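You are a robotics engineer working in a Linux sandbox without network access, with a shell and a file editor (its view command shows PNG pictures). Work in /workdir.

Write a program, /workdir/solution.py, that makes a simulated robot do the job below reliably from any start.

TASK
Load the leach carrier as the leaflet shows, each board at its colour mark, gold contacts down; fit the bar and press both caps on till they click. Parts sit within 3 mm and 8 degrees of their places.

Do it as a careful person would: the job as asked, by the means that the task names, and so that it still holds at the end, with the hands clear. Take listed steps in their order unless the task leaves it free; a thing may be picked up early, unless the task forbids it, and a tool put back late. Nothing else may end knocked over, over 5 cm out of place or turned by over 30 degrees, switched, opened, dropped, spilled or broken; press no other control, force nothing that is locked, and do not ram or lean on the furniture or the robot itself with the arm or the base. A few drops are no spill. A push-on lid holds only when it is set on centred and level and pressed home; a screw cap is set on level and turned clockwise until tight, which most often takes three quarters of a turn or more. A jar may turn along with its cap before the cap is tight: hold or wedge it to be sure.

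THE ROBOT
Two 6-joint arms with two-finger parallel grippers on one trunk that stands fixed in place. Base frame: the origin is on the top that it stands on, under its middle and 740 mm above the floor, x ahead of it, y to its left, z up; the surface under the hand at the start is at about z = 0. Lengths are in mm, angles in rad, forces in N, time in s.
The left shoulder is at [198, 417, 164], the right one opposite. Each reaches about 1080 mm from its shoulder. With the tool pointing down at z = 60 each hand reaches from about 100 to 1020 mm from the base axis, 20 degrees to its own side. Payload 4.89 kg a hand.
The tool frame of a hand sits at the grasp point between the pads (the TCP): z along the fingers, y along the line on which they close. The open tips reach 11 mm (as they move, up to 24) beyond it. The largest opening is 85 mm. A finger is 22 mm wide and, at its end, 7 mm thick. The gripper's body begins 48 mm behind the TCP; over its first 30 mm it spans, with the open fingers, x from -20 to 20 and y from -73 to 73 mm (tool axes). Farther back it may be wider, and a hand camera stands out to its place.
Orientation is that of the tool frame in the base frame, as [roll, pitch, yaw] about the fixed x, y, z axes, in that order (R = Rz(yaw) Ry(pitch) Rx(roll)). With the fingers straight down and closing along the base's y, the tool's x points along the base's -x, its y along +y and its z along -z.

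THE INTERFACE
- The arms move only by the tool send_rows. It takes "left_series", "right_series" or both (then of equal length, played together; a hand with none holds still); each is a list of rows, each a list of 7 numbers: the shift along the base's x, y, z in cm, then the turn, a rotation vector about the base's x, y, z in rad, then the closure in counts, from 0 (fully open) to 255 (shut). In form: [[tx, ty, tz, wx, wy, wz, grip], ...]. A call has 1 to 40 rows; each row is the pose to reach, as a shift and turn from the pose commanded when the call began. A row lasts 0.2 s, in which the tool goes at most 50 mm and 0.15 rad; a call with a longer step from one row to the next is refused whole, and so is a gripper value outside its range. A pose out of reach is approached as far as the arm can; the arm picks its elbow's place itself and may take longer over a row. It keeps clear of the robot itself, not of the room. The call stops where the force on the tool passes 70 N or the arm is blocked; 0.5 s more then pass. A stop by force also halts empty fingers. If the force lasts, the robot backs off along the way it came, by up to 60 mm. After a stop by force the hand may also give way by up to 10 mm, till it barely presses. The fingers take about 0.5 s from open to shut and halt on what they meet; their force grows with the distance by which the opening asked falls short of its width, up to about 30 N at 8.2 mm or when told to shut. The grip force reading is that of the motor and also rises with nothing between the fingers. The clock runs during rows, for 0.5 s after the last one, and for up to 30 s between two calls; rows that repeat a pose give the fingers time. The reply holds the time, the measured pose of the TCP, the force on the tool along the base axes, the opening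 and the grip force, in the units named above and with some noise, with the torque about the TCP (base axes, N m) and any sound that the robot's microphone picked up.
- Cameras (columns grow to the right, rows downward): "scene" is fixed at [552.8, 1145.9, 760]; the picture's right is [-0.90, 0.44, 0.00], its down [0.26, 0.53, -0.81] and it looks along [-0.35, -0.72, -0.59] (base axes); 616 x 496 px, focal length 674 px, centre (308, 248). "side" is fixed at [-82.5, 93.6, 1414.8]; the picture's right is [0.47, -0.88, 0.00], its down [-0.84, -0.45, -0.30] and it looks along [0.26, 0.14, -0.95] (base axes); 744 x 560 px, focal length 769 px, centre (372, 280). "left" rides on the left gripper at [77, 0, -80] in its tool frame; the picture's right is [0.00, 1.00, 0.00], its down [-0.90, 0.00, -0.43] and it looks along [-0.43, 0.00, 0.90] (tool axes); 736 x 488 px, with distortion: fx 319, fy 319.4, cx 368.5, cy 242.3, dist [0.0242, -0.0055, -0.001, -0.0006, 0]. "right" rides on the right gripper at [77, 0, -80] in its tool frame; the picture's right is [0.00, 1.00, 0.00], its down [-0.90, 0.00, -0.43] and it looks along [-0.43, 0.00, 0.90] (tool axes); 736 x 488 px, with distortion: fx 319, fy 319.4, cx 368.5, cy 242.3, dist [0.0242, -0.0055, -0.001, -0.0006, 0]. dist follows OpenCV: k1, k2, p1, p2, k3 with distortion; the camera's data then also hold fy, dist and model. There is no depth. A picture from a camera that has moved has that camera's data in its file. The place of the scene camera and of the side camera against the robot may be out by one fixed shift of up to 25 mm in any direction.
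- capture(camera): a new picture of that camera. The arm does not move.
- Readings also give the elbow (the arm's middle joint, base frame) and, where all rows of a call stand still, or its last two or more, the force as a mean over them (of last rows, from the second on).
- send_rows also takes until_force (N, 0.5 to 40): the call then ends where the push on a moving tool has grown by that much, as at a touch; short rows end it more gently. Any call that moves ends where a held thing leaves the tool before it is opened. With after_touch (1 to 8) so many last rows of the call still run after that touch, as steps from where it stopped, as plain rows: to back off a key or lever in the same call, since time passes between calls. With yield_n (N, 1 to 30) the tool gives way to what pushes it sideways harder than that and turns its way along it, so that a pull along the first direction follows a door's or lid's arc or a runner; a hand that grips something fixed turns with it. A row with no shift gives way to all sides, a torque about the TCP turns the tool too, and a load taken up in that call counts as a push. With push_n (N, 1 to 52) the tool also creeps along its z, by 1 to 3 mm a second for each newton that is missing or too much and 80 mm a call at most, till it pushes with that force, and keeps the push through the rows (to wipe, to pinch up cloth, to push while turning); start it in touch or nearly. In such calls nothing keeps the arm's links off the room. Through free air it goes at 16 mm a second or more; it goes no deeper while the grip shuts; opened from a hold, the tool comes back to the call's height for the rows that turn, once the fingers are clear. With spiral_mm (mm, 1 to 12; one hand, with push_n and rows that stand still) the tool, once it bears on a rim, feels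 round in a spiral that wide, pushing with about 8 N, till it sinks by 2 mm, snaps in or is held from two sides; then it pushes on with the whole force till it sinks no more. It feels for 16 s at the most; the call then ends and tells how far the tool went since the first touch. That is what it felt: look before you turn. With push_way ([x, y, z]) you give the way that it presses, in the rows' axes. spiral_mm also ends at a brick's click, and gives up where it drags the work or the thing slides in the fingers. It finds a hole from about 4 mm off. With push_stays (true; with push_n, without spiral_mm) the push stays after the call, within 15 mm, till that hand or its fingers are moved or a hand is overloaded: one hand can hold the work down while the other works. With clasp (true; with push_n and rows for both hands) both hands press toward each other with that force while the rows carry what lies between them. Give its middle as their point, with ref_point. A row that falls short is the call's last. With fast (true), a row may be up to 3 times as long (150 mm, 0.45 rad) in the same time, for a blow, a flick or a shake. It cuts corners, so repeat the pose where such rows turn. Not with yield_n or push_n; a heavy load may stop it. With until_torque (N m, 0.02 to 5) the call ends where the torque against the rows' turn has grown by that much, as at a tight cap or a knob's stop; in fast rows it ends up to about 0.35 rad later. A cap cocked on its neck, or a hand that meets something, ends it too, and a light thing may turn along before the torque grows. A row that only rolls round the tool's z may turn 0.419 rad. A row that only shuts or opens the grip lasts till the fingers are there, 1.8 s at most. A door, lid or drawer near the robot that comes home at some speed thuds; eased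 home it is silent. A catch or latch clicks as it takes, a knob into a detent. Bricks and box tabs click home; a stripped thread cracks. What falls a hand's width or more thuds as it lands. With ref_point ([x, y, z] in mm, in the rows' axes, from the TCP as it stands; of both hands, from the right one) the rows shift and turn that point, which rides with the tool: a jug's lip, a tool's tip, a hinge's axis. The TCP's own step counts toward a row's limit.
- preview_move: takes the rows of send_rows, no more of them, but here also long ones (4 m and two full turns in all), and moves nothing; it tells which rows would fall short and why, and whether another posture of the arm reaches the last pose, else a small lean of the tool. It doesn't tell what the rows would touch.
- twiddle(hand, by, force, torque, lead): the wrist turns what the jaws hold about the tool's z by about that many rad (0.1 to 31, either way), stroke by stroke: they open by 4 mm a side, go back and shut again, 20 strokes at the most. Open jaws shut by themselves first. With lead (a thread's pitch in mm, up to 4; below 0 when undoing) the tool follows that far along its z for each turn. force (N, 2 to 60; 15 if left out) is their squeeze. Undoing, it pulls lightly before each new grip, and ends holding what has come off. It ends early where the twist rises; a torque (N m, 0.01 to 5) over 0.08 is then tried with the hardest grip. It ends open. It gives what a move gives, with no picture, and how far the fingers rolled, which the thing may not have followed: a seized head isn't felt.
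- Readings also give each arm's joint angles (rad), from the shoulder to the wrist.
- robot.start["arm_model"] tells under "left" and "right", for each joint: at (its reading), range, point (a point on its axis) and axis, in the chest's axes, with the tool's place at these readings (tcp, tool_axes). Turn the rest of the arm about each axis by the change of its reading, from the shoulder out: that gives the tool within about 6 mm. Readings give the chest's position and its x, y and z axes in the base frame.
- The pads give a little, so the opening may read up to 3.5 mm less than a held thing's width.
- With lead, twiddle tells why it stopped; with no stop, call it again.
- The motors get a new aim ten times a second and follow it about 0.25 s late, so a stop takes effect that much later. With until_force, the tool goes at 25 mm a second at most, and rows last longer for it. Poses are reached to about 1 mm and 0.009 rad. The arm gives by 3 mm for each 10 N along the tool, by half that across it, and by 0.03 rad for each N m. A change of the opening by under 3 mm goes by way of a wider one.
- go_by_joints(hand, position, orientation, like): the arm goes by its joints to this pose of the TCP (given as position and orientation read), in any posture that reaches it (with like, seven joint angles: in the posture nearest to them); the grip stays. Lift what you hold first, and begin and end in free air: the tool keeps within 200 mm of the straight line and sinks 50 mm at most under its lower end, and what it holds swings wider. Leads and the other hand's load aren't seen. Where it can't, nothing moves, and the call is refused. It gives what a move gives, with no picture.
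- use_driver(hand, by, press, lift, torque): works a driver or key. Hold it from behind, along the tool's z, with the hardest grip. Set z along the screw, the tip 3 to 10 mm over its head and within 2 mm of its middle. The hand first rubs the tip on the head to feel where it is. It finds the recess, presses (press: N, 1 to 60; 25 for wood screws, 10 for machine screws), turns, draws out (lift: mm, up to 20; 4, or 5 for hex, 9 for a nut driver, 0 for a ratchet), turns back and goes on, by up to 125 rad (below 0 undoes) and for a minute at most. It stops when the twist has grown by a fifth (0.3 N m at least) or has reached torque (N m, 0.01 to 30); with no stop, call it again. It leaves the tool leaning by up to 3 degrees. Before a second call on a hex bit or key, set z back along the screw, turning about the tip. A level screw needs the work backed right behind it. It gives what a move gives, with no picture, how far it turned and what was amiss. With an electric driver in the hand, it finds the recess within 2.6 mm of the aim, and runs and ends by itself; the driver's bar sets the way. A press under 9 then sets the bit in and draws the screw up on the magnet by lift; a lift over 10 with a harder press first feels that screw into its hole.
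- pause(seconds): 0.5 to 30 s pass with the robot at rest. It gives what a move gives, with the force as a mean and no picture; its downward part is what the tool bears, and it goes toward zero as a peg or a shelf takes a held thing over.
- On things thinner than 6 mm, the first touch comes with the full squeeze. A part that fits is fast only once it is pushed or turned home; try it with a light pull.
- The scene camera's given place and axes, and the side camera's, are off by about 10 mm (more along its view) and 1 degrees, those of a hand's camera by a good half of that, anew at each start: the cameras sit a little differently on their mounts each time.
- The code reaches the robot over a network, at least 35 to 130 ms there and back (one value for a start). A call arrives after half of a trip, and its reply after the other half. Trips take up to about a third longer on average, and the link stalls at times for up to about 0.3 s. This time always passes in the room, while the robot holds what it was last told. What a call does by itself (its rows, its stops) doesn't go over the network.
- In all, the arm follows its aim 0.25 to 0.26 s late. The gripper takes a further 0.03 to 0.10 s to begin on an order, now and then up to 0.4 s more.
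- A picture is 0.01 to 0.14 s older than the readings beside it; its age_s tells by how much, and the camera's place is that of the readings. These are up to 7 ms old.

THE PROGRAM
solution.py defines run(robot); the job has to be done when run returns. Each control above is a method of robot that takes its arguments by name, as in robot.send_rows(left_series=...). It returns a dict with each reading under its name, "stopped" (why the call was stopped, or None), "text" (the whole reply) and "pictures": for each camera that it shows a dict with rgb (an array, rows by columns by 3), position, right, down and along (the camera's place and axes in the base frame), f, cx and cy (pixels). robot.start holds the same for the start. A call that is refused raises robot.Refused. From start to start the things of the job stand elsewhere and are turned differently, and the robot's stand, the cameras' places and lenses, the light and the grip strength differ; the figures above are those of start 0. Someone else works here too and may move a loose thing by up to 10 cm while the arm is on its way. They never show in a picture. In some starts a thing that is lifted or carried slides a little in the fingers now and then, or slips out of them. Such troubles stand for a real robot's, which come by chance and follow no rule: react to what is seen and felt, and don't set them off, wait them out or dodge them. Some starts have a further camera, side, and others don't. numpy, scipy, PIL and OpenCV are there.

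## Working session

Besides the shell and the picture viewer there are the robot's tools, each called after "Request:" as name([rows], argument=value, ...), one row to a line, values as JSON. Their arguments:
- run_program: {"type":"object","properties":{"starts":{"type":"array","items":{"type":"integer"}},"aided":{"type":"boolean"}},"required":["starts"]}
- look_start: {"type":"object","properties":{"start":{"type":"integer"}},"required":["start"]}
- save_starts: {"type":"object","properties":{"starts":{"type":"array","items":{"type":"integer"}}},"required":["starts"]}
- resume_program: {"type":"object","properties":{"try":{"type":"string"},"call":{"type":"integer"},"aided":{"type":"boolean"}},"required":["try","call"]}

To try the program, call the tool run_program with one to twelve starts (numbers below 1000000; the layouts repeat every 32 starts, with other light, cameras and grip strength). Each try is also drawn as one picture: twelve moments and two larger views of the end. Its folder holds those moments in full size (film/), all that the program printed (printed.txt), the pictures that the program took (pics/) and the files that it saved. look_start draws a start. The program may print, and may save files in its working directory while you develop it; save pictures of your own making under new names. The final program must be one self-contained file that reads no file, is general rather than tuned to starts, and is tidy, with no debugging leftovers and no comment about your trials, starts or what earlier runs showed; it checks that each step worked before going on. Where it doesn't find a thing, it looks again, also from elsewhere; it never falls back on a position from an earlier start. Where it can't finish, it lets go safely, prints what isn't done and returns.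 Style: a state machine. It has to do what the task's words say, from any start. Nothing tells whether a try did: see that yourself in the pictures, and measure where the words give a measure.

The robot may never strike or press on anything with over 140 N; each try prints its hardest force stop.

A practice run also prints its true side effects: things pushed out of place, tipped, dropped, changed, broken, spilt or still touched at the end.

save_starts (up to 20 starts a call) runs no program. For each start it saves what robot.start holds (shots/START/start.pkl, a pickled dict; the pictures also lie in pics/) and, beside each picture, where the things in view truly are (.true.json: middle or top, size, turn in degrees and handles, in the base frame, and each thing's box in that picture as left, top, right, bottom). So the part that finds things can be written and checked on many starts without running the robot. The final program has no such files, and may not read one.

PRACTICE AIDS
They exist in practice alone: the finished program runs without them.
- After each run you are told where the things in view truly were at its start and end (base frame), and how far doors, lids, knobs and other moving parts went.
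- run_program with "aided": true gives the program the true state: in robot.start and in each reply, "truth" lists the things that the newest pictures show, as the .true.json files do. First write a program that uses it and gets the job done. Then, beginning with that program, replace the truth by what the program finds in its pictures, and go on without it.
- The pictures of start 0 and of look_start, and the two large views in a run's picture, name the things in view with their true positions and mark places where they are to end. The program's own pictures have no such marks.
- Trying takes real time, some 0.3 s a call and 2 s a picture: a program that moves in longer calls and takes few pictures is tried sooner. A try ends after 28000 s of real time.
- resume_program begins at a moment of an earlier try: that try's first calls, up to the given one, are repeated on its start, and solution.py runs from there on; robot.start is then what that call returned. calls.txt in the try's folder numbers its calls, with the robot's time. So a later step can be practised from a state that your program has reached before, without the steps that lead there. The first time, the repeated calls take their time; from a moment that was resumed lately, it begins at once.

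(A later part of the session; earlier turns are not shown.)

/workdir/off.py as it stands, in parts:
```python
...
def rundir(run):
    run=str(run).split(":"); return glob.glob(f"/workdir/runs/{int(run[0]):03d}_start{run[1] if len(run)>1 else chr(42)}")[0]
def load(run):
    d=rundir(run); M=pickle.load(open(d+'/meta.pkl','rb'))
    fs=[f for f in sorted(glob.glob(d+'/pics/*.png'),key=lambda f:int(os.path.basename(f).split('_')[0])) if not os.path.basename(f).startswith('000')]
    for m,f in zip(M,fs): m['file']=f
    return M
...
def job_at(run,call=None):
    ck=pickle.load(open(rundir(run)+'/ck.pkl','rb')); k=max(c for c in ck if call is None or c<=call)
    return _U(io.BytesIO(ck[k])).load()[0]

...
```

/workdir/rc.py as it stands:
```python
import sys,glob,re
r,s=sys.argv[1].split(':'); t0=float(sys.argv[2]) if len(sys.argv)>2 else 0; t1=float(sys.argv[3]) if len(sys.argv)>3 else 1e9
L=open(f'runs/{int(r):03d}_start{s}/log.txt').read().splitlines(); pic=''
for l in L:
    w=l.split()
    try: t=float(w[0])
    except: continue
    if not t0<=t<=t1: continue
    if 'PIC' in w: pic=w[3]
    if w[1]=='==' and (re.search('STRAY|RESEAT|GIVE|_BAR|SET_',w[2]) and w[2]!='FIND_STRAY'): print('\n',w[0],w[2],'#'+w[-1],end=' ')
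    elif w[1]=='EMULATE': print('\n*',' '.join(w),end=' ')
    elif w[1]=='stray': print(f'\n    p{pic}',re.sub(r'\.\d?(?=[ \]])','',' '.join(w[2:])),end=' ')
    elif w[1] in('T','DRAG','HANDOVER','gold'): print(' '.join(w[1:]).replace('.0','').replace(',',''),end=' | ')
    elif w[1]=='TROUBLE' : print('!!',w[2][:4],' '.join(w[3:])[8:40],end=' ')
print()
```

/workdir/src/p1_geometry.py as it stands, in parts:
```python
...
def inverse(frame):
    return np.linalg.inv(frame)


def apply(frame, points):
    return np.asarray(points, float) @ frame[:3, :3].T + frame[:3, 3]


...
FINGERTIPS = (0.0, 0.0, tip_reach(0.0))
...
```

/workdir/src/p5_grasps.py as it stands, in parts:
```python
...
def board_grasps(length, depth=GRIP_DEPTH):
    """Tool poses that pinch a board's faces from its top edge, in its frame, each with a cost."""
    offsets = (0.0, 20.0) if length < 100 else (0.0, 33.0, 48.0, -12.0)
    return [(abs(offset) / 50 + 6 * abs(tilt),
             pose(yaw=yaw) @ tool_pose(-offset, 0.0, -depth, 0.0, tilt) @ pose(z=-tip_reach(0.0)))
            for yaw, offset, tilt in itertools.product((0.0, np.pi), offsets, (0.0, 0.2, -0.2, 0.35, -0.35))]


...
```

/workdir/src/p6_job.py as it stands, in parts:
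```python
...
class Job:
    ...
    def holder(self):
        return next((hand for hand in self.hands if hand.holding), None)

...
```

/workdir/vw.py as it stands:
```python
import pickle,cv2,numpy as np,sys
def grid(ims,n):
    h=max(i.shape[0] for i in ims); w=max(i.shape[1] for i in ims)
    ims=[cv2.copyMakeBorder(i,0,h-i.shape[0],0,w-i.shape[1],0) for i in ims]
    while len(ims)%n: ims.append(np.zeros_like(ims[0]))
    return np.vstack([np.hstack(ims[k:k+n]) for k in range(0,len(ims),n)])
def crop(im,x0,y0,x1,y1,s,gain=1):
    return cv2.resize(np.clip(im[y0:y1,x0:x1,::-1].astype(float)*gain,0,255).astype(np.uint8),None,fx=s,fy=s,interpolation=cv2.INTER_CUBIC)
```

```bash
cd /workdir && sed -n 470,850p src/p6_job.py
```

```text
        return State.INSERT_BOARD

    def right_stray(self):
        """Borrows the board on which the stray leans, pushes the stray upright with it and puts it back."""
        stray, prop = self.stray, prop_of(self.stray, self.trays)
        along, across, _ = apply(inverse(prop.frame), stray.centre)
        along = np.clip(along, 12 - prop.length / 2, prop.length / 2 - 12)
        tools = [prop.frame @ pose(along + offset, yaw=yaw) @ tool_pose(0.0, 0.0, tip_reach(0.0) - PROP_DEPTH)
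                 for offset in (0.0, 30.0, -30.0) for yaw in (0.0, np.pi) if abs(along + offset) < prop.length / 2 - 11]
        tool = self.easiest([tool for tool in tools if not prop.tray.is_carrier or clears_posts(tool, prop.tray)],
                            cost=lambda tool: distance(tool[:3, 3], stray.centre) / 10)
        hand, grasp = self.hand, inverse(prop.frame) @ tool
        hand.travel(raised(tool, HOVER), LOOKING_GAP)
        board = standing_board(hand.look(), prop)
        self.take(prop.frame if board is None else board, grasp, 14.0, FACE_PINCH)
        self.stray = self.vacate(prop)
        gripped = hand.tool
        clear = raised(gripped, TRAY_TOP + 2.0 - SLOT_FLOOR)
        hand.move(clear)
        hand.feel(np.sign(across) * (prop.tray.pitch - 2.0) * prop.frame[:3, 1] + (0, 0, 14.0), 3.0)
        hand.move(raised(clear, 14.0))
        hand.settle(clear, apply(self.held, (0, 0, -BOARD_HEIGHT)), (0.4, 0.9, 0.9))
        hand.feel_down(gripped[2, 3] + 1.0, 2.0)
        hand.set_gap(RELEASE_GAP)
        height = hand.touch(gripped, BOARD_TOP)
        if height is not None and abs(height) < (0.9 if prop.tray.is_carrier else 4.0):
            self.fill(prop, self.stray)
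        hand.rise()
        return State.CHOOSE_BOARD

    def clear_share(self, points):
        """The share of these points that lies on a tray, on the stray board or on the bare bench."""
        own = np.abs(apply(inverse(self.stray.frame), points)[:, 0]) < self.stray.length / 2 + 5
        own &= np.linalg.norm(np.cross(points - self.stray.centre, self.stray.frame[:3, 0]), axis=1) < 22
        return np.mean(own | (ground_level(points, self.trays) > 0) | (self.ground.pick(self.ground.bareness(), points) > 0))

    def drag_stray(self):
        """Draws a fallen board to where it lies flat and free, with the fingertips pressed on it."""
        stray, trays = self.stray, self.trays
        lying = lying_frame(stray, trays)
        shifts = drags(lying, stray.length, trays, self.edge_grasps, self.clear_share) if lying is not None else []
        shifts += slides(stray)
        shift = shifts[sum(distance(place, stray.centre) < 5.0 for place in self.dragged) % len(shifts)]
        self.dragged.append(stray.centre)
        tool, hand = self.approach_stray(pressing_tools(stray, shift, trays), 0.0), self.hand
        trace_log("DRAG", np.round(shift))  #DBG
        if not hand.feel_down(tool[2, 3] - 12.0, 3.0, 3.0):
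            raise Trouble("the fingertips missed a fallen board")
        hand.wipe(DRAG_SLIP * shift, 4.0)
        stray.frame = shifted(stray.frame, shift)
        hand.rise()
        return State.FIND_STRAY

    def lift_stray(self):
        """Takes a board that lies flat by its long edges."""
        stray = self.stray
        lying = lying_frame(stray, self.trays)
        tool, hand = self.approach_stray(self.edge_grasps(lying), EDGE_GAP), self.hand
        if not hand.feel_down(tool[2, 3] + 10.0, 3.0, 4.0):
            hand.settle(raised(tool, 8.0), FINGERTIPS, (1.5, 1.0, 2.0))
            hand.feel_down(tool[2, 3] - 3.0, 2.0, 1.0)
        if hand.tool[2, 3] > tool[2, 3] + 1.5:
            raise Trouble("the fingers met something beside a fallen board")
        hand.grasp(BOARD_HEIGHT - 1.4, BOARD_HEIGHT + 2.0, BOARD_HEIGHT - 2.7)
        face = inverse(hand.tool) @ raised(lying, 1.0)
        face[1, 3] = 0.0
        self.held = face @ inverse(BOARD_FACE)
        hand.rise()
        return State.INSPECT_STRAY

    def inspect_stray(self):
        """Sees how a board lies between the fingers, and which of its edges has the contacts."""
        hand, stray, attempt = self.use(self.holder), self.stray, self.visits[State.INSPECT_STRAY]
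        view = hand.look()
        face = outline_board(view, view.tool @ self.held @ BOARD_FACE, stray.length)
        evidence = 1.0 if stray.colour == "yellow" else contacts_evidence(view, face, stray.length)
        if abs(evidence) < 0.18:
            hand.travel(tool_pose(*OPEN_GROUND[hand.name], 160.0, 0.3 * (attempt % 5 - 2), 0.25 * (attempt % 3)))
            return State.INSPECT_STRAY
        self.held = inverse(view.tool) @ face @ pose(roll=np.pi * (evidence < 0)) @ inverse(BOARD_FACE)
        return State.PASS_STRAY

    def hand_over(self, options, thickness, top=0.0):
        """Passes the held part to the other hand in the easiest way. Each option gives a cost for the
        taking hand, the part's frame and a grasp; the index of the one that was used is given back."""
        giver, grip, retreat = self.use(self.holder), inverse(self.held), pose(z=-HOVER)
        taker, above = self.partner, pose(z=HOVER)
        costs = [cost + giver.effort(frame @ grip) + giver.effort(frame @ grip @ retreat) for cost, frame, _ in options]
        for index in np.argsort(costs)[:12]:
            _, frame, grasp = options[index]
            if giver.try_travel(frame @ grip) and taker.can_pass([frame @ above @ grasp, frame @ grasp], unwind=True):
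                break
        else:
            raise Trouble("the hands cannot meet")
        trace_log("HANDOVER", giver.name, np.round(frame[:3, 3]), np.round(grasp[:3, 3]), round(costs[index], 1))  #DBG
        frame, self.hand = giver.tool @ self.held, taker
        taker.travel(frame @ above @ grasp, LOOKING_GAP)
        taker.look()  #DBG
        try:
            self.take(frame, grasp, thickness[1] + 18.0, thickness, top)
        except Trouble:
            taker.move(frame @ above @ grasp)
            raise
        taker.picked_at = tool_pose(*giver.picked_at[:3, 3], heading(giver.picked_at))
        giver.set_gap(giver.gap + 15.0)
        giver.move(giver.tool @ retreat, slack=2 * HOVER)
        return index

    def pass_stray(self):
        """Passes a board that is held by its edges to the other hand, which takes it by its faces."""
        giver, colour = self.use(self.holder), self.stray.colour
        side = apply(inverse(self.held), FINGERTIPS)[0]
        grasps = [(cost, grasp) for cost, grasp in board_grasps(self.stray.length)
                  if cost < 1 and (side - grasp[0, 3]) * np.sign(side) > HANDS_APART]
        ranked = [entry for frame in handover_frames(giver, self.held)
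                  for entry in rank_transfers(self.partner, Stray(colour, frame), self.gaps(colour), grasps)[:2]]
        index = self.hand_over([(cost, transfer.source.frame, transfer.grasp) for cost, transfer in ranked], FACE_PINCH)
        self.transfer = ranked[index][1]
        return State.INSERT_BOARD

    # States: the bar

    def bar_seats(self, grasp):
        return [self.carrier.frame @ pose(z=POST_SHOULDER, yaw=yaw) @ grasp for yaw in (0.0, np.pi)]

    def seek_bar(self):
        for view in self.overviews():
            frame = spot_bar(view, self.trays)
            if frame is not None:
                self.bar = frame
                return State.PICK_BAR
        self.relocate(self.carrier)
        return State.FIND_BAR

    def find_bar(self):
        """Looks from nearby for a bar that has fallen or been moved."""
        last = self.carrier.frame if self.bar is None else self.bar
        frame = self.search(last, [last[:3, 3], self.carrier.centre], lambda views, place: locate_bar(views, self.trays, place, 110.0))
        if frame is None:
            return State.SEEK_BAR
        self.bar = frame
        on_carrier = inverse(self.carrier.frame) @ frame
        if np.all(np.abs(on_carrier[:3, 3] - (0, 0, POST_SHOULDER)) < (8.0, 6.0, 4.0)) and abs(on_carrier[0, 0]) > 0.999:
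            return State.CHECK_BAR
        return State.PICK_BAR if frame[2, 2] > 0.7 else State.LIFT_BAR

    def draw_bar_back(self):
        """Lifts the bar to where it can turn without sweeping the leaflet."""
        hand = self.hand
        hand.rise(SAFE_HEIGHT + 20)
        if hand.tool[0, 3] > TURNING_X:
            hand.try_travel(shifted(hand.tool, (TURNING_X - hand.tool[0, 3], 0.0, 0.0)))

    def pick_bar(self):
        hands = [hand for hand in self.hands if min(map(hand.strain, self.bar_seats(BAR_GRASP))) < STRAINED]
        bar = self.easiest([self.bar @ BAR_GRASP, self.bar @ HALF_TURN @ BAR_GRASP], hands) @ inverse(BAR_GRASP)
        self.hand.travel(raised(bar @ pose(-40.0) @ BAR_GRASP, 70.0), FULL_GAP)
        on_bench = bar[2, 3] < 4.0
        exact = measure_bar(self.hand.look(), pose(*bar[:2, 3], 0.0, heading(bar))) if on_bench else None
        if exact is None and on_bench and self.visits[State.FIND_BAR] < 2:
            raise Trouble("the bar is not where it was")
        self.bar = bar if exact is None else exact
        self.take(self.bar, BAR_GRASP, BAR_GAP, HANDLE_PINCH, HANDLE_TOP)
        self.draw_bar_back()
        return State.FIT_BAR

    def lift_bar(self):
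        """Takes a bar that lies on its side by its plate."""
        edge = plate_edge(self.bar)
        options = [(self.bar @ edge @ pose(roll=roll), grasp) for roll in (0.0, 0.2, -0.2) for grasp in PLATE_GRASPS]
        tools = [frame @ grasp for frame, grasp in options]
        tool = self.easiest(tools, cost=lambda tool: 3 * np.hypot(*tool[:2, 2]) + 6 * self.repeats(tool)
                            + 20 * (not fingers_fit(tool, BAR_GAP, self.trays)))
        frame, grasp = next(option for option, other in zip(options, tools) if other is tool)
        self.tried.append(tool)
        self.hand.travel(raised(tool, HOVER), BAR_GAP)
        self.hand.look()  #DBG
        self.take(frame, grasp, BAR_GAP, PLATE_PINCH)
        self.held = self.held @ inverse(edge)
        self.draw_bar_back()
        return State.PASS_BAR

    def pass_bar(self):
        """Passes a bar that is held by its plate to the other hand, which takes it by its handle."""
        giver, taker = self.use(self.holder), self.partner
        along = -8.0 * np.sign(inverse(self.held)[0, 3])
        grasps = [pose(along, yaw=yaw) @ BAR_GRASP for yaw in (0.0, np.pi)]
        self.hand_over([(taker.effort(frame @ grasp), frame, grasp) for frame in handover_frames(giver, self.held)
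                        for grasp in grasps], HANDLE_PINCH, HANDLE_TOP)
        return State.FIT_BAR

    def lower_over_pins(self, seat, slack):
        """Lowers the held part to within slack of its seat, feeling round in ever wider ovals while it
        stays on top of a pin, and in a narrow one if it catches further down."""
        hand, entry = self.hand, PIN_TOP + 10.0 - (seat @ self.held)[2, 3]
        hand.move(raised(seat, entry + 12.0))
        hand.settle(raised(seat, entry), self.held[:3, 3], (0.4, 0.4, 1.5))
        hand.feel_down(seat[2, 3] - 2.0, 5.0, 1.5)
        for length, width in PIN_OVALS:
            trace_log("LOWERED", length, np.round(hand.tool[:3, 3] - seat[:3, 3], 2), hand.heard_snap)  #DBG
            if hand.tool[2, 3] < seat[2, 3] + (slack if length < 2 else ON_PIN):
                return
            hand.circle_round(seat[:3, 3], length, width, 4.0)
            hand.feel_down(seat[2, 3] - 2.0, 3.0, 1.5)
        if hand.tool[2, 3] > seat[2, 3] + ON_PIN:
            raise Trouble("a part does not go over its pin")

    def fit_bar(self):
        hand = self.use(self.holder)
        tool = self.easiest(self.bar_seats(inverse(self.held)), [hand])
        hand.travel(raised(tool @ pose(45.0), 55.0))
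        if not self.sight_carrier(hand.look()):
            return State.FIT_BAR
        seat = turned_like(self.carrier.frame @ pose(z=POST_SHOULDER), tool @ self.held) @ inverse(self.held)
        hand.move(raised(seat, 55.0))
        self.lower_over_pins(seat, 2.5)
        if not carrier_in_place(hand.look(), self.carrier, 7.0) and self.visits[State.FIT_BAR] < 4:
            raise Trouble("the carrier has moved")
        hand.set_gap(BAR_GAP)
        self.bar = hand.tool @ self.held
        return State.CHECK_BAR

    def check_bar(self):
        tool = self.easiest(self.bar_seats(BAR_GRASP), cost=lambda tool: np.linalg.norm(turn_between(self.hand.tool, tool)))
        if distance(self.hand.tool[:3, 3], tool[:3, 3]) > 12:
            self.hand.travel(raised(tool, HOVER))
        height = self.hand.touch(tool, POST_SHOULDER + HANDLE_TOP)
        self.hand.rise(SAFE_HEIGHT + 20)
        if height is None or abs(height) > 2.0:
            raise Trouble("the bar is not on its posts")
        self.carrier.bar_fitted = True
        self.note_progress()
        return State.SEEK_CAP

    # States: the caps

    def cap_seat(self, post):
        return apply(self.carrier.frame, (post, 0.0, POST_SHOULDER + BAR_THICKNESS))

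    def cap_seats(self, post):
        return cap_grasps(self.cap_seat(post), self.lean, heading(self.carrier.frame))

    def seek_cap(self):
        if not self.bare_posts:
            return State.WITHDRAW
        for view in self.overviews():
            places = spot_caps(view, self.trays)[:len(self.bare_posts)]
            if places:
                self.cap = max(places, key=lambda place: distance(place, ARM_BASE["right"]))
                self.ground = TopView(next(self.views_over(self.cap, 330), view), 0.0, around(self.cap, 240), 3.0)
                return State.PICK_CAP
        raise Trouble("no cap is to be seen")

    def choose_cap_grasp(self):
        """The tool pose at the cap that is clearest of other things; chooses the hand, its lean and the post too."""
        ground = self.ground
        crowded = ground.valid & ~ground.bareness() & ~ground.near(self.cap, 20)
        crowded &= ground_level(ground.points, self.trays) == 0

        def cost(tool):
            crowding = crowded[ground.cells(apply(tool, GRIPPER_HULL))].mean()
            return 60 * crowding + 20 * (not fingers_fit(tool, CAP_GAP, self.trays)) + 8 * self.repeats(tool)

        for self.lean in CAP_LEANS:
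            strains = {(hand, post): min(map(hand.strain, self.cap_seats(post))) for hand in self.hands
                       for post in self.bare_posts}
            hands = [hand for hand in self.hands if any(strains[hand, post] < STRAINED for post in self.bare_posts)]
            with suppress(Trouble):
                tool = self.easiest(cap_grasps(self.cap, self.lean), hands, cost)
                self.post = min(self.bare_posts, key=lambda post: strains[self.hand, post])
                trace_log("CAP GRASP", self.hand.name, self.lean, round(np.degrees(heading(tool))), round(cost(tool), 1), round(self.hand.effort(tool), 1))  #DBG
                return tool
        raise Trouble("no hand can bring a cap to a post")

    def pick_cap(self):
        tool, hand = self.choose_cap_grasp(), self.hand
        self.tried.append(tool)
        hand.travel(raised(tool, 70.0), 60.0)
        exact = measure_cap(hand.look(), self.cap)
        if exact is None:
            raise Trouble("a cap is not where it was")
        hand.pinch(shifted(tool, exact - self.cap), CAP_GAP, (0.0, 0.0, -18.0), CAP_PINCH, (0.6, 1.0, 2.0))
        self.held = pose(*apply(inverse(hand.tool), exact) * (1, 0, 1))
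        hand.rise(SAFE_HEIGHT + 20)
        return State.FIT_CAP

    def fit_cap(self):
        hand = self.use(self.holder)
        tool = self.easiest(self.cap_seats(self.post), [hand])
        hand.travel(raised(tool, 50.0))
        if not self.sight_carrier(hand.look()):
            return State.FIT_CAP
        seat = shifted(tool, self.cap_seat(self.post) - apply(tool, self.held[:3, 3]))
        hand.heard_snap = False
        self.lower_over_pins(seat, ON_PIN)
        if not hand.heard_snap:
            hand.feel_down(seat[2, 3] - 10.0, 20.0, 1.0)
        trace_log("CAP", np.round(hand.tool[:3, 3] - seat[:3, 3], 2), hand.heard_snap)  #DBG
        hand.set_gap(CAP_GAP)
        return State.PRESS_CAP

    def press_cap(self):
        """Feels for the cap's top, and presses on it unless the cap has clicked already."""
        hand, seat = self.hand, self.cap_seat(self.post)
        height = hand.touch(shifted(hand.tool, (seat - hand.tool[:3, 3]) * (1, 1, 0)), seat[2] + CAP_HEIGHT)
        if height is not None and height > -2.5 and not hand.heard_snap:
            hand.feel_down(hand.tool[2, 3] - 16.0, 35.0, 1.0)
        hand.rise(SAFE_HEIGHT + 20)
        if height is None or not hand.heard_snap:
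            raise Trouble("a cap has not clicked")
        self.bare_posts.remove(self.post)
        self.note_progress()
        return State.SEEK_CAP

    # States: ending, and what follows trouble

    def withdraw(self):
        for hand in self.hands:
            hand.park()
        return State.END

    def put_back(self):
        """Sets the held part down where it was picked up, or else straight below the hand."""
        hand = self.use(self.holder)
        hand.try_travel(raised(hand.picked_at, HOVER))
        hand.feel_down(0.0, 3.0, 3.0)
        hand.set_gap(hand.gap + 6.0)
        hand.rise(SAFE_HEIGHT + 20)

    def set_down(self):
        """Starts afresh with a part that does not go over its pin the way it is held."""
        self.put_back()
        return State.SEEK_CAP if self.carrier.bar_fitted else State.SEEK_BAR

    def give_up(self):
        if self.holder:
            self.put_back()
        return State.WITHDRAW

    def recover(self, state, trouble):
        """The state to go on with after trouble in this one."""
        if state in (State.GIVE_UP, State.WITHDRAW):
            return State.END
        loading = not all(berth.filled for berth in self.carrier.berths)
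        if isinstance(trouble, Dropped) and loading:
            self.stray.frame = trouble.tool @ self.held
        elif isinstance(trouble, Dropped) and not self.carrier.bar_fitted:
            self.bar = trouble.tool @ self.held
        if self.holder and state in RETRY:
            stuck = state in (State.FIT_BAR, State.FIT_CAP) and self.visits[state] % 3 == 0
            return State.SET_DOWN if stuck else RETRY[state]
        if self.holder:
            self.holder.set_gap(self.holder.gap + 4.0)
        if state in (State.SURVEY, State.CALIBRATE, State.READ_MARKS):
            return State.SURVEY
        if state is State.READ_RACKS:
            return State.READ_RACKS
        return State.CHOOSE_BOARD if loading else State.SEEK_CAP if self.carrier.bar_fitted else State.FIND_BAR


def run(robot):
    job, state = Job(robot), State.SURVEY
    job, state = resume(robot, job, state)  #DBG
    while state is not State.END:
        checkpoint(job, state)  #DBG
        job.visits[state] += 1
        if job.visits[state] > MOST_VISITS:
            state = State.GIVE_UP
        try:
            state = getattr(job, state.name.lower())()
        except (Trouble, robot.Refused) as trouble:
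            print(f"{state.name}: {trouble}")
            trace_log("TROUBLE", state.name, repr(trouble))  #DBG
            state = job.recover(state, trouble)
    print("Not done: " + ", ".join(job.undone()) if job.undone() else "The carrier is loaded and closed.")
```

```bash
cd /workdir && cat src/p4_hand.py && cat e6.py m1.py
```

```text
# ---------------------------------------------------------------------------------------------
# The hands

SAFE_HEIGHT = 115.0
PARK = {"left": tool_pose(150, 180, 640, -0.8), "right": tool_pose(350, -470, 380, 0.0)}
OPEN_GROUND = {"left": (410.0, 340.0), "right": (370.0, -60.0)}
EASY = 3.0
STRAINED = 6.0
TOO_STRAINED = 12.0
ROWS_PER_CALL = 22
GRIPPER_BODY = lattice([-20, 20], [-75, -55, 55, 75], [-48])
GRIPPER_CAMERA = lattice([70, 100], [-25, 25], [-65])


class Dropped(Trouble):
    """A held thing left the fingers, the tool being at this pose."""

    def __init__(self, tool):
        super().__init__("a part slipped out of the fingers")
        self.tool = tool


def viewpoint(target, yaw, height, lean):
    """The tool pose whose camera, facing along yaw, looks at the target from this height."""
    tool = tool_pose(0, 0, 0, yaw, CAMERA_LEAN - lean)
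    back = height * np.tan(lean)
    eye = np.asarray(target, float) + (-back * np.cos(yaw), -back * np.sin(yaw), height)
    return shifted(tool, eye - (tool @ CAMERA_ON_TOOL)[:3, 3])


def leaflet_overlap(tool):
    """How far the gripper or its camera reaches into the room where the leaflet leans."""
    x, y, z = apply(tool, np.r_[GRIPPER_BODY, GRIPPER_CAMERA]).T
    return np.max(np.minimum(x - 0.5 * z - 480.0, 340.0 - np.abs(y - 230.0)), initial=0.0)


class Hand:
    """One arm. Every move is reckoned from the measured pose, so that servo errors don't add up."""

    def __init__(self, robot, name):
        self.robot, self.name = robot, name
        self.handedness = 1 if name == "left" else -1
        self.mount, self.gains = None, 1.0
        self.grip = 0
        self.holding = self.heard_snap = False
        self.picked_at = self.least_gap = None
        self._note(robot.start)

    def _note(self, reply):
        roll, pitch, yaw = reply[self.name + "_orientation"]
        self.tool = pose(*reply[self.name + "_position"], yaw, pitch, roll)
        self.gap = reply[self.name + "_finger_gap"]
        self.push = reply[self.name + "_force"][2]
        self.joints = reply[self.name + "_joint angles"]

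    @property
    def parked(self):
        return np.linalg.norm(self.tool[:3, 3] - PARK[self.name][:3, 3]) < 15

    def eye_at(self, tool):
        return (tool @ CAMERA_ON_TOOL @ twist(self.mount))[:3, 3]

    def look(self):
        picture = self.robot.capture(camera=self.name)["pictures"][self.name]
        return View(picture, self.tool, self.gap, self.mount, self.gains)

    # Judging poses

    def _wrist(self, tool):
        """The wrist's distance from the arm's axis, its height, and the yaw that leaves it unwound."""
        wrist = apply(tool, (0, 0, -WRIST_LENGTH))
        dx, dy = wrist[:2] - ARM_BASE[self.name]
        radius = max(np.hypot(dx, dy), WRIST_OFFSET + 1)
        return radius, wrist[2], np.arctan2(dy, dx) + self.handedness * np.arcsin(WRIST_OFFSET / radius)

    def strain(self, tool):
        """Zero for an easy pose, more as it nears the limits of the arm or the robot's own body."""
        radius, height, neutral = self._wrist(tool)
        stretch = np.hypot(np.sqrt(radius ** 2 - WRIST_OFFSET ** 2) - 100, height - SHOULDER_HEIGHT)
        winding = abs(wrap(heading(tool) - neutral))
        strain = max(0, 250 - radius) / 6 + max(0, stretch - 780) / 5 + max(0, winding - 2.7) * 40 + 0.1 * winding
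        points = apply(tool, [(0, 0, 0), (0, 0, -WRIST_LENGTH), (90, 0, -80)])
        for spot, room in ((ARM_BASE["left"], 170), (ARM_BASE["right"], 170), (MAST, 130)):
            fingers, wrist, camera = (max(0, room - distance(point, spot)) for point in points)
            strain += (max(fingers, wrist) + camera) / 15
        return strain

    def effort(self, tool):
        return self.strain(tool) + leaflet_overlap(tool) / 3

    def _rows(self, poses):
        rows, last = [], np.zeros(3)
        for target in poses:
            turn = turn_between(self.tool, target)
            other_way = turn - 2 * np.pi * unit(turn)
            last = other_way if np.linalg.norm(other_way - last) < np.linalg.norm(turn - last) else turn
            rows.append([*map(float, (target[:3, 3] - self.tool[:3, 3]) / 10), *map(float, last), self.grip])
        return {self.name + "_series": rows}

    def _path(self, stops, step, turn_step, unwind):
        """Poses along straight lines through the stops. With unwind, turns respect the wrist's range."""
        path, start = [], self.tool
        by_joints = self.handedness * (self.joints[6] - self.joints[0])
        start_yaw = by_joints + wrap(heading(start) - by_joints)
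        for end in stops:
            anchor = self._wrist(end)[2] if unwind else start_yaw
            end_yaw = anchor + wrap(heading(end) - anchor)
            upright = pose(yaw=-start_yaw) @ start
            lean = turn_between(upright, pose(yaw=-end_yaw) @ end)
            shift = end[:3, 3] - start[:3, 3]
            count = int(max(np.linalg.norm(shift) / step,
                            (abs(end_yaw - start_yaw) + np.linalg.norm(lean)) / turn_step)) + 1
            for share in np.arange(1, count + 1) / count:
                between = pose(yaw=start_yaw + share * (end_yaw - start_yaw)) @ twist([*share * lean, 0, 0, 0]) @ upright
                between[:3, 3] = start[:3, 3] + share * shift
                path.append(between)
            start, start_yaw = end, end_yaw
        return path

    def can_pass(self, stops, unwind=False):
        try:
            reply = self.robot.preview_move(**self._rows(self._path(stops, 150.0, 0.7, unwind)))
        except self.robot.Refused:
            return False
        return "fall short" not in reply["text"]

    def route(self, target):
        """Stops that lead to the target above everything on the bench, or None."""
        rise, fall = ([raised(p, SAFE_HEIGHT - p[2, 3])] if p[2, 3] < SAFE_HEIGHT - 25 else [] for p in (self.tool, target))
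        height = max(self.tool[2, 3], target[2, 3], 200.0)
        for detour in ([], [tool_pose(*OPEN_GROUND[self.name], height, -0.4 * self.handedness)]):
            if self.can_pass([*rise, *detour, *fall, target], unwind=True):
                return [*rise, *detour, *fall, target]
        return None

    # Moving

    def _send(self, poses, **options):
        reply = self.robot.send_rows(**self._rows(poses), **options)
        self._note(reply)
        self.heard_snap |= any(line.startswith("heard") and ("snap" in line or "click" in line)
                               for line in reply["text"].splitlines())
        lost = "left the" in (reply["stopped"] or "")
        if self.holding and (lost or self.gap < self.least_gap):
            self.holding = False
            raise Dropped(self.tool)
        if lost:
            return self._send(poses, **options)
        if reply["stopped"] and not options:
            raise Trouble(f"the {self.name} arm was stopped: {reply['stopped']}")
        return reply

    def move(self, *stops, unwind=False, slack=10.0):
        path = self._path(stops, 42.0, 0.13, unwind) + 3 * [stops[-1]]
        while path:
            count = len(path) if len(path) <= ROWS_PER_CALL + 3 else ROWS_PER_CALL
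            self._send(path[:count])
            path = path[count:]
        if np.linalg.norm(self.tool[:3, 3] - stops[-1][:3, 3]) > slack:
            raise Trouble(f"the {self.name} arm fell short")

    def rise(self, height=SAFE_HEIGHT):
        if self.tool[2, 3] < height - 12:
            self.move(raised(self.tool, height - self.tool[2, 3]), slack=25.0)

    def try_travel(self, target, gap=None):
        """Goes to the target if there is a way, an empty hand taking this opening as it goes."""
        self.rise()
        stops = self.route(target)
        if stops:
            if gap is not None and not self.holding:
                self.aim_gap(gap)
            self.move(*stops, unwind=True)
        return bool(stops)

    def park(self):
        """Goes out of the other arm's way, by its joints if no straight way is left."""
        park = PARK[self.name]
        if not self.parked and not self.try_travel(park):
            self.rise(SAFE_HEIGHT + 80)
            self._note(self.robot.go_by_joints(hand=self.name, position=park[:3, 3].tolist(),
                                               orientation=Rotation.from_matrix(park[:3, :3]).as_euler("xyz").tolist()))

    def travel(self, target, gap=None):
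        if not self.try_travel(target, gap):
            raise Trouble(f"the {self.name} arm finds no way")

    def settle(self, target, point, room):
        """Brings a point that rides with the tool to where the target pose has it, to within room
        along the fingers' width, across them and in height; or until the tool rests on something."""
        level = pose(yaw=heading(target))[:3, :3]
        for attempt in range(10):
            miss = apply(target, point) - apply(self.tool, point)
            turn = np.linalg.norm(turn_between(self.tool, target))
            if np.all(np.abs(miss @ level) < np.multiply(room, 1 + 0.1 * attempt)) and turn < 0.009 or self.push > 6.0:
                break
            self.move(target if turn > 0.006 else shifted(self.tool, miss))
        trace_log("settled", attempt, np.round((apply(self.tool, point) - apply(target, point)) @ level, 2), np.round(turn_between(self.tool, target) @ level * 1000, 1))  #DBG

    def feel(self, shift, force, step=2.0):
        """Shifts the tool until the force has grown by that much, and tells whether it has."""
        path = self._path([shifted(self.tool, shift)], max(step, np.linalg.norm(shift) / 35), 1.0, False)
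        return bool(self._send(path, until_force=force)["stopped"])

    def feel_down(self, z, force, step=2.0):
        """Lowers the TCP to this level or to a touch, and tells whether it touched."""
        return self.feel((0.0, 0.0, z - self.tool[2, 3]), force, step)

    def wipe(self, shift, force):
        """Shifts the tool while it keeps pressing on what it touches."""
        self._send([self.tool] * 3 + self._path([shifted(self.tool, shift)], 3.0, 1.0, False), push_n=force)

    def circle_round(self, middle, length, width, force):
        """Presses lightly while the tool goes once round a level oval, longer along the fingers' width."""
        level = pose(*middle[:2], self.tool[2, 3], heading(self.tool))
        spots = apply(level, circle(8 + 2 * round(length)) * (length, width, 0.0))
        self._send([shifted(self.tool, spot - self.tool[:3, 3]) for spot in (*spots, spots[0])], push_n=force, push_way=[0, 0, -1])

    def aim_gap(self, gap):
        """Sets the opening that the fingers take during the next move."""
        self.grip = int(round(255 * (1 - gap / FULL_GAP)))
        self.holding = False

    def set_gap(self, gap):
        self.aim_gap(gap)
        self._send([self.tool] * 3)

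    def grasp(self, least, most, aim=0.0):
        """Shuts the fingers, and opens them again unless what they hold is of the expected thickness."""
        gap = self.gap
        self.set_gap(aim)
        if not least < self.gap < most:
            self.set_gap(gap)
            raise Trouble("the fingers missed a part")
        self.holding, self.picked_at, self.least_gap = True, self.tool, least - 0.1

    def pinch(self, target, gap, approach, thickness, room=(1.0, 0.7, 2.0)):
        """Comes to the target over the last stretch given by approach, feeling its way, and grasps there."""
        self.aim_gap(gap)
        self.settle(shifted(target, -np.asarray(approach)), FINGERTIPS, room)
        way = unit(np.asarray(approach))
        if self.feel(way * (way @ (target[:3, 3] - self.tool[:3, 3])), 6.0):
            raise Trouble("the fingers met something on their way to a part")
        self.grasp(*thickness)

    def touch(self, tool, level):
        """Shuts the fingers above this pose and lowers them onto what should lie at this level.
        Gives how much higher it was met, or None if nothing was."""
        touching = raised(tool, level - lowest_tip(tool))
        above = raised(touching, 13.0)
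        for _ in range(3):
            self.move(raised(self.tool, max(0.0, level + 13.0 - lowest_tip(self.tool))), above)
            if self.grip < 255:
                self.set_gap(0.0)
            self.settle(above, FINGERTIPS, (3.0, 1.5, 3.0))
            met = self.feel_down(touching[2, 3] - 4.0, 3.0, 1.5)
            aside = apply(inverse(touching) @ self.tool, FINGERTIPS)[1]
            trace_log("HEIGHT", met, round(lowest_tip(self.tool) - level, 2), round(aside, 1))  #DBG
            if abs(aside) < 2.8:
                break
            above = above @ pose(y=-aside / 2)
        return lowest_tip(self.tool) - level if met else None
# emulated drops (dev only): MODES cycles through kinds of drop for the first pick of each board
_rise=Hand.rise; _ck=checkpoint; _E=dict(k=0,state=None)
def tr(name=None):
    for q in _D['truth'] or []:
        if (q['tilt']>7 or (q['centre'][2] not in (23,24,29) and 'bar' not in q['name'])): trace_log('   T',q['name'][:6],q['centre'],q['yaw'],q['tilt'],q['foot_top_z'])
def checkpoint(job,state):
    _E['job'],_E['state']=job,state
    if state.name.endswith('STRAY') and state is not State.FIND_STRAY: tr()
    _ck(job,state)
def rise(self,height=SAFE_HEIGHT):
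    job=_E.get('job')
    if self.holding and not _E.get('busy') and _E['state'] is State.PICK_BOARD and job.visits[State.INSERT_BOARD]==0 and job.visits[State.FIND_STRAY]==0:
        _E['busy']=True
        rng=_E.setdefault('rng',np.random.default_rng(int(abs(job.carrier.centre[0]))+SEED))
        mode=MODES[_E['k']%len(MODES)]; _E['k']+=1
        src=job.transfer.source; T=self.tool; trace_log('EMULATE',mode,src.colour)
        if mode=='lean':
            nb=[b for b in src.tray.berths if b.filled and abs(abs(b.x-src.x)-22)<1 and abs(b.y-src.y)<40]
            s=np.sign(nb[rng.integers(len(nb))].x-src.x) if nb else rng.choice([-1,1])
            F=src.tray.frame@pose(src.x,0,16.5)
            self.move(raised(T,14)); self.move(raised(F@pose(pitch=0.45*s)@inverse(F)@raised(T,8.5),4.0))
        elif mode=='drop': self.move(raised(T,rng.uniform(25,70))@pose(0,rng.uniform(-4,4),0,0,0,rng.uniform(-.1,.1)))
        elif mode=='bench':
            _rise(self); self.try_travel(tool_pose(*(job.carrier.centre[:2]+(rng.uniform(120,190),rng.uniform(-160,160))),115,rng.uniform(-1,1)))
        elif mode=='carrier':
            _rise(self); self.travel(raised(job.transfer.target.frame@job.transfer.grasp,rng.uniform(40,65))@pose(0,rng.uniform(-10,10),0,rng.uniform(-.1,.1)))
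        elif mode=='way':
            _rise(self); st=self.route(raised(job.transfer.target.frame@job.transfer.grasp,68)); P=self._path(st[:-1] or st,42,.13,True)
            n=int(rng.uniform(.15,.9)*len(P))+1
            self._send(P[:n][:38]); 
        _E['busy']=False
        if mode:
            self.set_gap(14); self.set_gap(0); raise Dropped(self.tool)
    _rise(self,height)
Hand.rise=rise
def resume(robot,job,state):
    return job,state
MODES=[None]*3+['way','drop','drop','way','drop','way','drop','way','drop','way','drop']+[None]*9; SEED=2
_D['cap']=1900
```

```bash
cd /workdir && python3 rc.py 44:30 590 700 | cut -c1-220 | head -70; cat off.py
```

```text
!! PICK 'a part slipped out of the finge 
    p63 [239 170 20] [ 94 -0 -63 ] 2 2.97 T blue l [239 170 18] 118 90 [17 19] | 
 624.7 DRAG_STRAY #384 DRAG [ 22. -43. 0.] | 
    p67 [261 126 19] [-85 0 -62] 2.25 2.98 T blue l [263 126 18] 118 90 [17 19] | 
 669.1 LIFT_STRAY #405 T blue l [263 126 18] 118 90 [17 19] | 
 691.4 INSPECT_STRAY #414 gold [-0.59 0.5 ] | T blue l [261 125 95] 117 90 [93 98] | 
 691.4 PASS_STRAY #415 !! PASS 'the hands cannot meet') T blue l [261 125 95] 117 90 [93 98] | 
 691.4 INSPECT_STRAY #415 gold [-0.62 0.4 ] | T blue l [261 125 95] 117 90 [93 97] | 
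 691.4 PASS_STRAY #416 !! PASS 'the hands cannot meet') T blue l [261 125 95] 117 90 [93 97] | 
 691.4 INSPECT_STRAY #416 gold [-0.62 0.42] | T blue l [261 125 95] 117 90 [93 97] | 
 691.4 PASS_STRAY #417 !! PASS 'the hands cannot meet') T blue l [261 125 95] 117 90 [93 97] | 
 691.4 INSPECT_STRAY #417 gold [-0.64 0.4 ] | T blue l [261 125 95] 117 90 [93 97] | 
 691.4 PASS_STRAY #418 !! PASS 'the hands cannot meet') T blue l [261 125 95] 117 90 [93 97] | 
 691.4 INSPECT_STRAY #418 gold [-0.62 0.4 ] | T blue l [261 125 95] 117 90 [93 97] | 
 691.4 PASS_STRAY #419 !! PASS 'the hands cannot meet') T blue l [261 125 95] 117 90 [93 97] | 
 691.4 INSPECT_STRAY #419 gold [-0.6 0.4] | T blue l [261 125 95] 117 90 [93 97] | 
 691.4 PASS_STRAY #420 !! PASS 'the hands cannot meet') T blue l [261 125 95] 117 90 [93 97] | 
 691.4 INSPECT_STRAY #420 gold [-0.63 0.4 ] | T blue l [261 125 95] 117 90 [93 97] | 
 691.4 PASS_STRAY #421 !! PASS 'the hands cannot meet') T blue l [261 125 95] 117 90 [93 97] | 
 691.4 INSPECT_STRAY #421 gold [-0.64 0.41] | T blue l [261 125 95] 117 90 [93 97] | 
 691.4 PASS_STRAY #422 !! PASS 'the hands cannot meet') T blue l [261 125 95] 117 90 [93 97] | 
 691.4 INSPECT_STRAY #422 gold [-0.62 0.41] | T blue l [261 125 95] 117 90 [93 97] | 
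 691.4 PASS_STRAY #423 !! PASS 'the hands cannot meet') T blue l [261 125 95] 117 90 [93 97] | 
 691.4 INSPECT_STRAY #423 gold [-0.62 0.41] | T blue l [261 125 95] 117 90 [93 97] | 
 691.4 PASS_STRAY #424 !! PASS 'the hands cannot meet') T blue l [261 125 95] 117 90 [93 97] | 
 691.4 INSPECT_STRAY #424 gold [-0.63 0.41] | T blue l [261 125 95] 117 90 [93 97] | 
 691.4 PASS_STRAY #425 !! PASS 'the hands cannot meet') T blue l [261 125 95] 117 90 [93 97] | 
 691.4 INSPECT_STRAY #425 gold [-0.61 0.41] | T blue l [261 125 95] 117 90 [93 97] | 
 691.4 PASS_STRAY #426 !! PASS 'the hands cannot meet') T blue l [261 125 95] 117 90 [93 97] | 
 691.4 INSPECT_STRAY #426 gold [-0.64 0.42] | T blue l [261 125 95] 117 90 [93 97] | 
 691.4 PASS_STRAY #427 !! PASS 'the hands cannot meet') T blue l [261 125 95] 117 90 [93 97] | 
 691.4 INSPECT_STRAY #427 gold [-0.63 0.42] | T blue l [261 125 95] 117 90 [93 97] | 
 691.4 PASS_STRAY #428 !! PASS 'the hands cannot meet') T blue l [261 125 95] 117 90 [93 97] | 
 691.4 INSPECT_STRAY #428 gold [-0.62 0.43] | T blue l [261 125 95] 117 90 [93 97] | 
 691.4 PASS_STRAY #429 !! PASS 'the hands cannot meet') T blue l [261 125 95] 117 90 [93 97] | 
 691.4 INSPECT_STRAY #429 gold [-0.64 0.46] | T blue l [261 125 95] 117 90 [93 97] | 
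 691.4 PASS_STRAY #430 !! PASS 'the hands cannot meet') T blue l [261 125 95] 117 90 [93 97] | 
 691.4 INSPECT_STRAY #430 gold [-0.63 0.45] | T blue l [261 125 95] 117 90 [93 97] | 
 691.4 PASS_STRAY #431 !! PASS 'the hands cannot meet') T blue l [261 125 95] 117 90 [93 97] | 
 691.4 INSPECT_STRAY #431 gold [-0.61 0.43] | T blue l [261 125 95] 117 90 [93 97] | 
 691.4 PASS_STRAY #432 !! PASS 'the hands cannot meet') T blue l [261 125 95] 117 90 [93 97] | 
 691.4 INSPECT_STRAY #432 gold [-0.61 0.43] | T blue l [261 125 95] 117 90 [93 97] | 
 691.4 PASS_STRAY #433 !! PASS 'the hands cannot meet') T blue l [261 125 95] 117 90 [93 97] | 
 691.4 INSPECT_STRAY #433 gold [-0.64 0.45] | T blue l [261 125 95] 117 90 [93 97] | 
 691.4 PASS_STRAY #434 !! PASS 'the hands cannot meet') T blue l [261 125 95] 117 90 [93 97] | 
 691.4 INSPECT_STRAY #434 
import glob,pickle,json,time,sys,os,re
from PIL import Image
def trace_log(*a): print('   ',*a)
for f in sorted(glob.glob('/workdir/src/p*.py')): exec(compile(open(f).read(),f,'exec'))
from vw import grid,crop
np.set_printoptions(precision=3,suppress=True,linewidth=170,legacy='1.25')
def rundir(run):
    run=str(run).split(":"); return glob.glob(f"/workdir/runs/{int(run[0]):03d}_start{run[1] if len(run)>1 else chr(42)}")[0]
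def load(run):
    d=rundir(run); M=pickle.load(open(d+'/meta.pkl','rb'))
    fs=[f for f in sorted(glob.glob(d+'/pics/*.png'),key=lambda f:int(os.path.basename(f).split('_')[0])) if not os.path.basename(f).startswith('000')]
    for m,f in zip(M,fs): m['file']=f
    return M
def view_of(m,mount='own'):
    p=dict(m['pic']); p['rgb']=np.array(Image.open(m['file']).convert('RGB'))
    return View(p,m['tool'] if 'tool' in m else old_tool(p),m['gap'],m['mount'] if isinstance(mount,str) else mount,m.get('gains',1.0))
import io
class _U(pickle.Unpickler):
    def persistent_load(s,k): return {'robot':lambda:None,'cls':lambda:globals()[k[1]],'state':lambda:State[k[1]] if k[1] in State.__members__ else None,'pic':lambda:None}[k[0]]()
def job_at(run,call=None):
    ck=pickle.load(open(rundir(run)+'/ck.pkl','rb')); k=max(c for c in ck if call is None or c<=call)
    return _U(io.BytesIO(ck[k])).load()[0]

def old_tool(p):
    n=pose(*p['position']); n[:3,:3]=Rotation.from_matrix(np.stack([p[k] for k in ("right","down","along")],1)).as_matrix(); return n@inverse(CAMERA_ON_TOOL)
```

```bash
cd /workdir && cat > t34.py <<'E'
from off import *
for run,call in (("44:30",416),("44:5",None)):
    ck=pickle.load(open(rundir(run)+'/ck.pkl','rb'))
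    print(sorted(ck)[-8:])
    job=job_at(run,call if call else sorted(ck)[-6])
    print(job.held, job.stray.colour, job.stray.length)
    side=apply(inverse(job.held),FINGERTIPS); print('side',side)
    print([(round(c,2),round(g[0,3],1)) for c,g in board_grasps(job.stray.length) if c<1])
    print(job.holder and job.holder.name)
E
python3 t34.py; grep -n "BOARD_FACE\|FINGERTIPS =" src/p1*.py src/p2*.py src/p3*.py; grep -n "def outline_board" -A48 src/p3_parts.py
```

```text
[428, 429, 430, 431, 432, 433, 434, 439]
[[ -0.98    0.196   0.031  15.586]
 [ -0.039  -0.035  -0.999 -13.693]
 [ -0.195  -0.98    0.042  24.516]
 [  0.      0.      0.      1.   ]] blue 67.6
side [ 14.846  -3.027 -14.182]
[(0.0, -0.0), (0.4, -20.0), (0.0, 0.0), (0.4, 20.0)]
right
[752, 753, 754, 755, 756, 757, 758, 763]
[[-0.762 -0.646 -0.044 14.3  ]
 [ 0.006 -0.075  0.997 15.303]
 [-0.647  0.76   0.061 29.709]
 [ 0.     0.     0.     1.   ]] blue 67.6
side [ 14.505   6.043 -14.978]
[(0.0, -0.0), (0.4, -20.0), (0.0, 0.0), (0.4, 20.0)]
left
src/p1_geometry.py:129:BOARD_FACE = pose(z=-BOARD_HEIGHT / 2, roll=-np.pi / 2)     # in a board's frame: its middle, y toward its contacts
src/p1_geometry.py:145:FINGERTIPS = (0.0, 0.0, tip_reach(0.0))
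294:def outline_board(view, guess, length):
295-    """The frame of a board that is held by its edges, near the guess and with z across its face: vivid or
296-    glaring just inside its outline and dull just outside. It may have swung round the fingertips."""
297-    saturation = chroma(view.rgb) / (view.rgb.max(2) + 20)
298-    vivid = np.maximum(saturation / 0.4, (view.rgb[..., 2] - 170) / 30).clip(0, 1)
299-    pivot = apply(inverse(guess) @ view.tool, FINGERTIPS) * (1, 0, 0)
300-    usual = np.array([4.0, 1.5, 1.0, 0.03, 0.2, 0.06])
301-    insets = np.array([-1.7, -0.6, 0.6, 1.7])
302-    rims = np.array([np.r_[lattice(np.linspace(-x, x, 24), [-y, y], [0.0]), lattice([-x, x], np.linspace(-y, y, 12), [0.0])]
303-                     for x, y in zip(length / 2 - insets, BOARD_HEIGHT / 2 - insets)])
304-    rims = rims[:, view.shows(apply(guess, rims[-1]), 20.0)]
305-
306-    def judge(poses, _):
307-        axes = Rotation.from_euler("xyz", poses[:, 3:]).as_matrix()
308-        places = apply(guess, pivot + poses[:, None, :3] + (rims.reshape(-1, 3) - pivot) @ axes.transpose(0, 2, 1))
309-        levels = view.sample(places, vivid).reshape(len(poses), len(insets), -1).mean(2)
310-        return levels @ np.sign(insets) - 0.008 * np.sum((poses / usual) ** 2, 1)
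311-
312-    best = evolve(np.random.default_rng(0).normal(size=(4000, 6)) * usual, judge, usual / 2)
313-    trace_log("outline", round(judge(best[None], 0)[0], 2), np.round(best[:3], 1), np.round(np.degrees(best[3:]), 1))  #DBG
314-    return guess @ pose(*pivot + best[:3], *best[:2:-1]) @ pose(*-pivot)
315-
316-
317-def contacts_evidence(view, frame, length):
318-    """Above zero if a board that lies in the frame's xy plane shows its gold contacts toward y, else below."""
319-    gold = []
320-    for side in (-1, 1):
321-        points = apply(frame, lattice(np.arange(6 - length / 2, length / 2 - 6, 0.5),
322-                                      side * (BOARD_HEIGHT / 2 - np.linspace(1.0, CONTACTS_HEIGHT - 1.0, 5)), [0.0]))
323-        rgb = view.sample(points[view.shows(points)])
324-        gold.append(np.median((rgb[:, :2].min(1) - rgb[:, 2]) / (chroma(rgb) + 25)))
325-    trace_log("gold", np.round(gold, 2))  #DBG
326-    return gold[1] - gold[0]
327-
328-
329-# ---------------------------------------------------------------------------------------------
330-# The bar and the caps
331-
332-def spot_bar(view, trays):
333-    """A rough frame for the bar on the bench, from its two dark holes in even grey; or None."""
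334-    top = TopView(view, BAR_THICKNESS, step=1.5)
335-    for tray in trays:
336-        top.valid &= ~tray.covers(top.points)
337-    level = cv2.GaussianBlur(np.log(top.rgb.max(2) + 10), (0, 0), 1.0)
338-    offsets = np.round(circle(12)[:, :2] * 10.5 / top.step).astype(int)
339-    depth = np.min([np.roll(level, offset, (0, 1)) for offset in offsets], 0) - level
340-    holes = np.argwhere(top.valid & (depth > 0.12) & (depth == cv2.dilate(depth, np.ones((7, 7)))))
341-    holes = sorted(map(tuple, holes), key=lambda hole: -depth[hole])[:60]
342-    best, frame = 0.1, None
```

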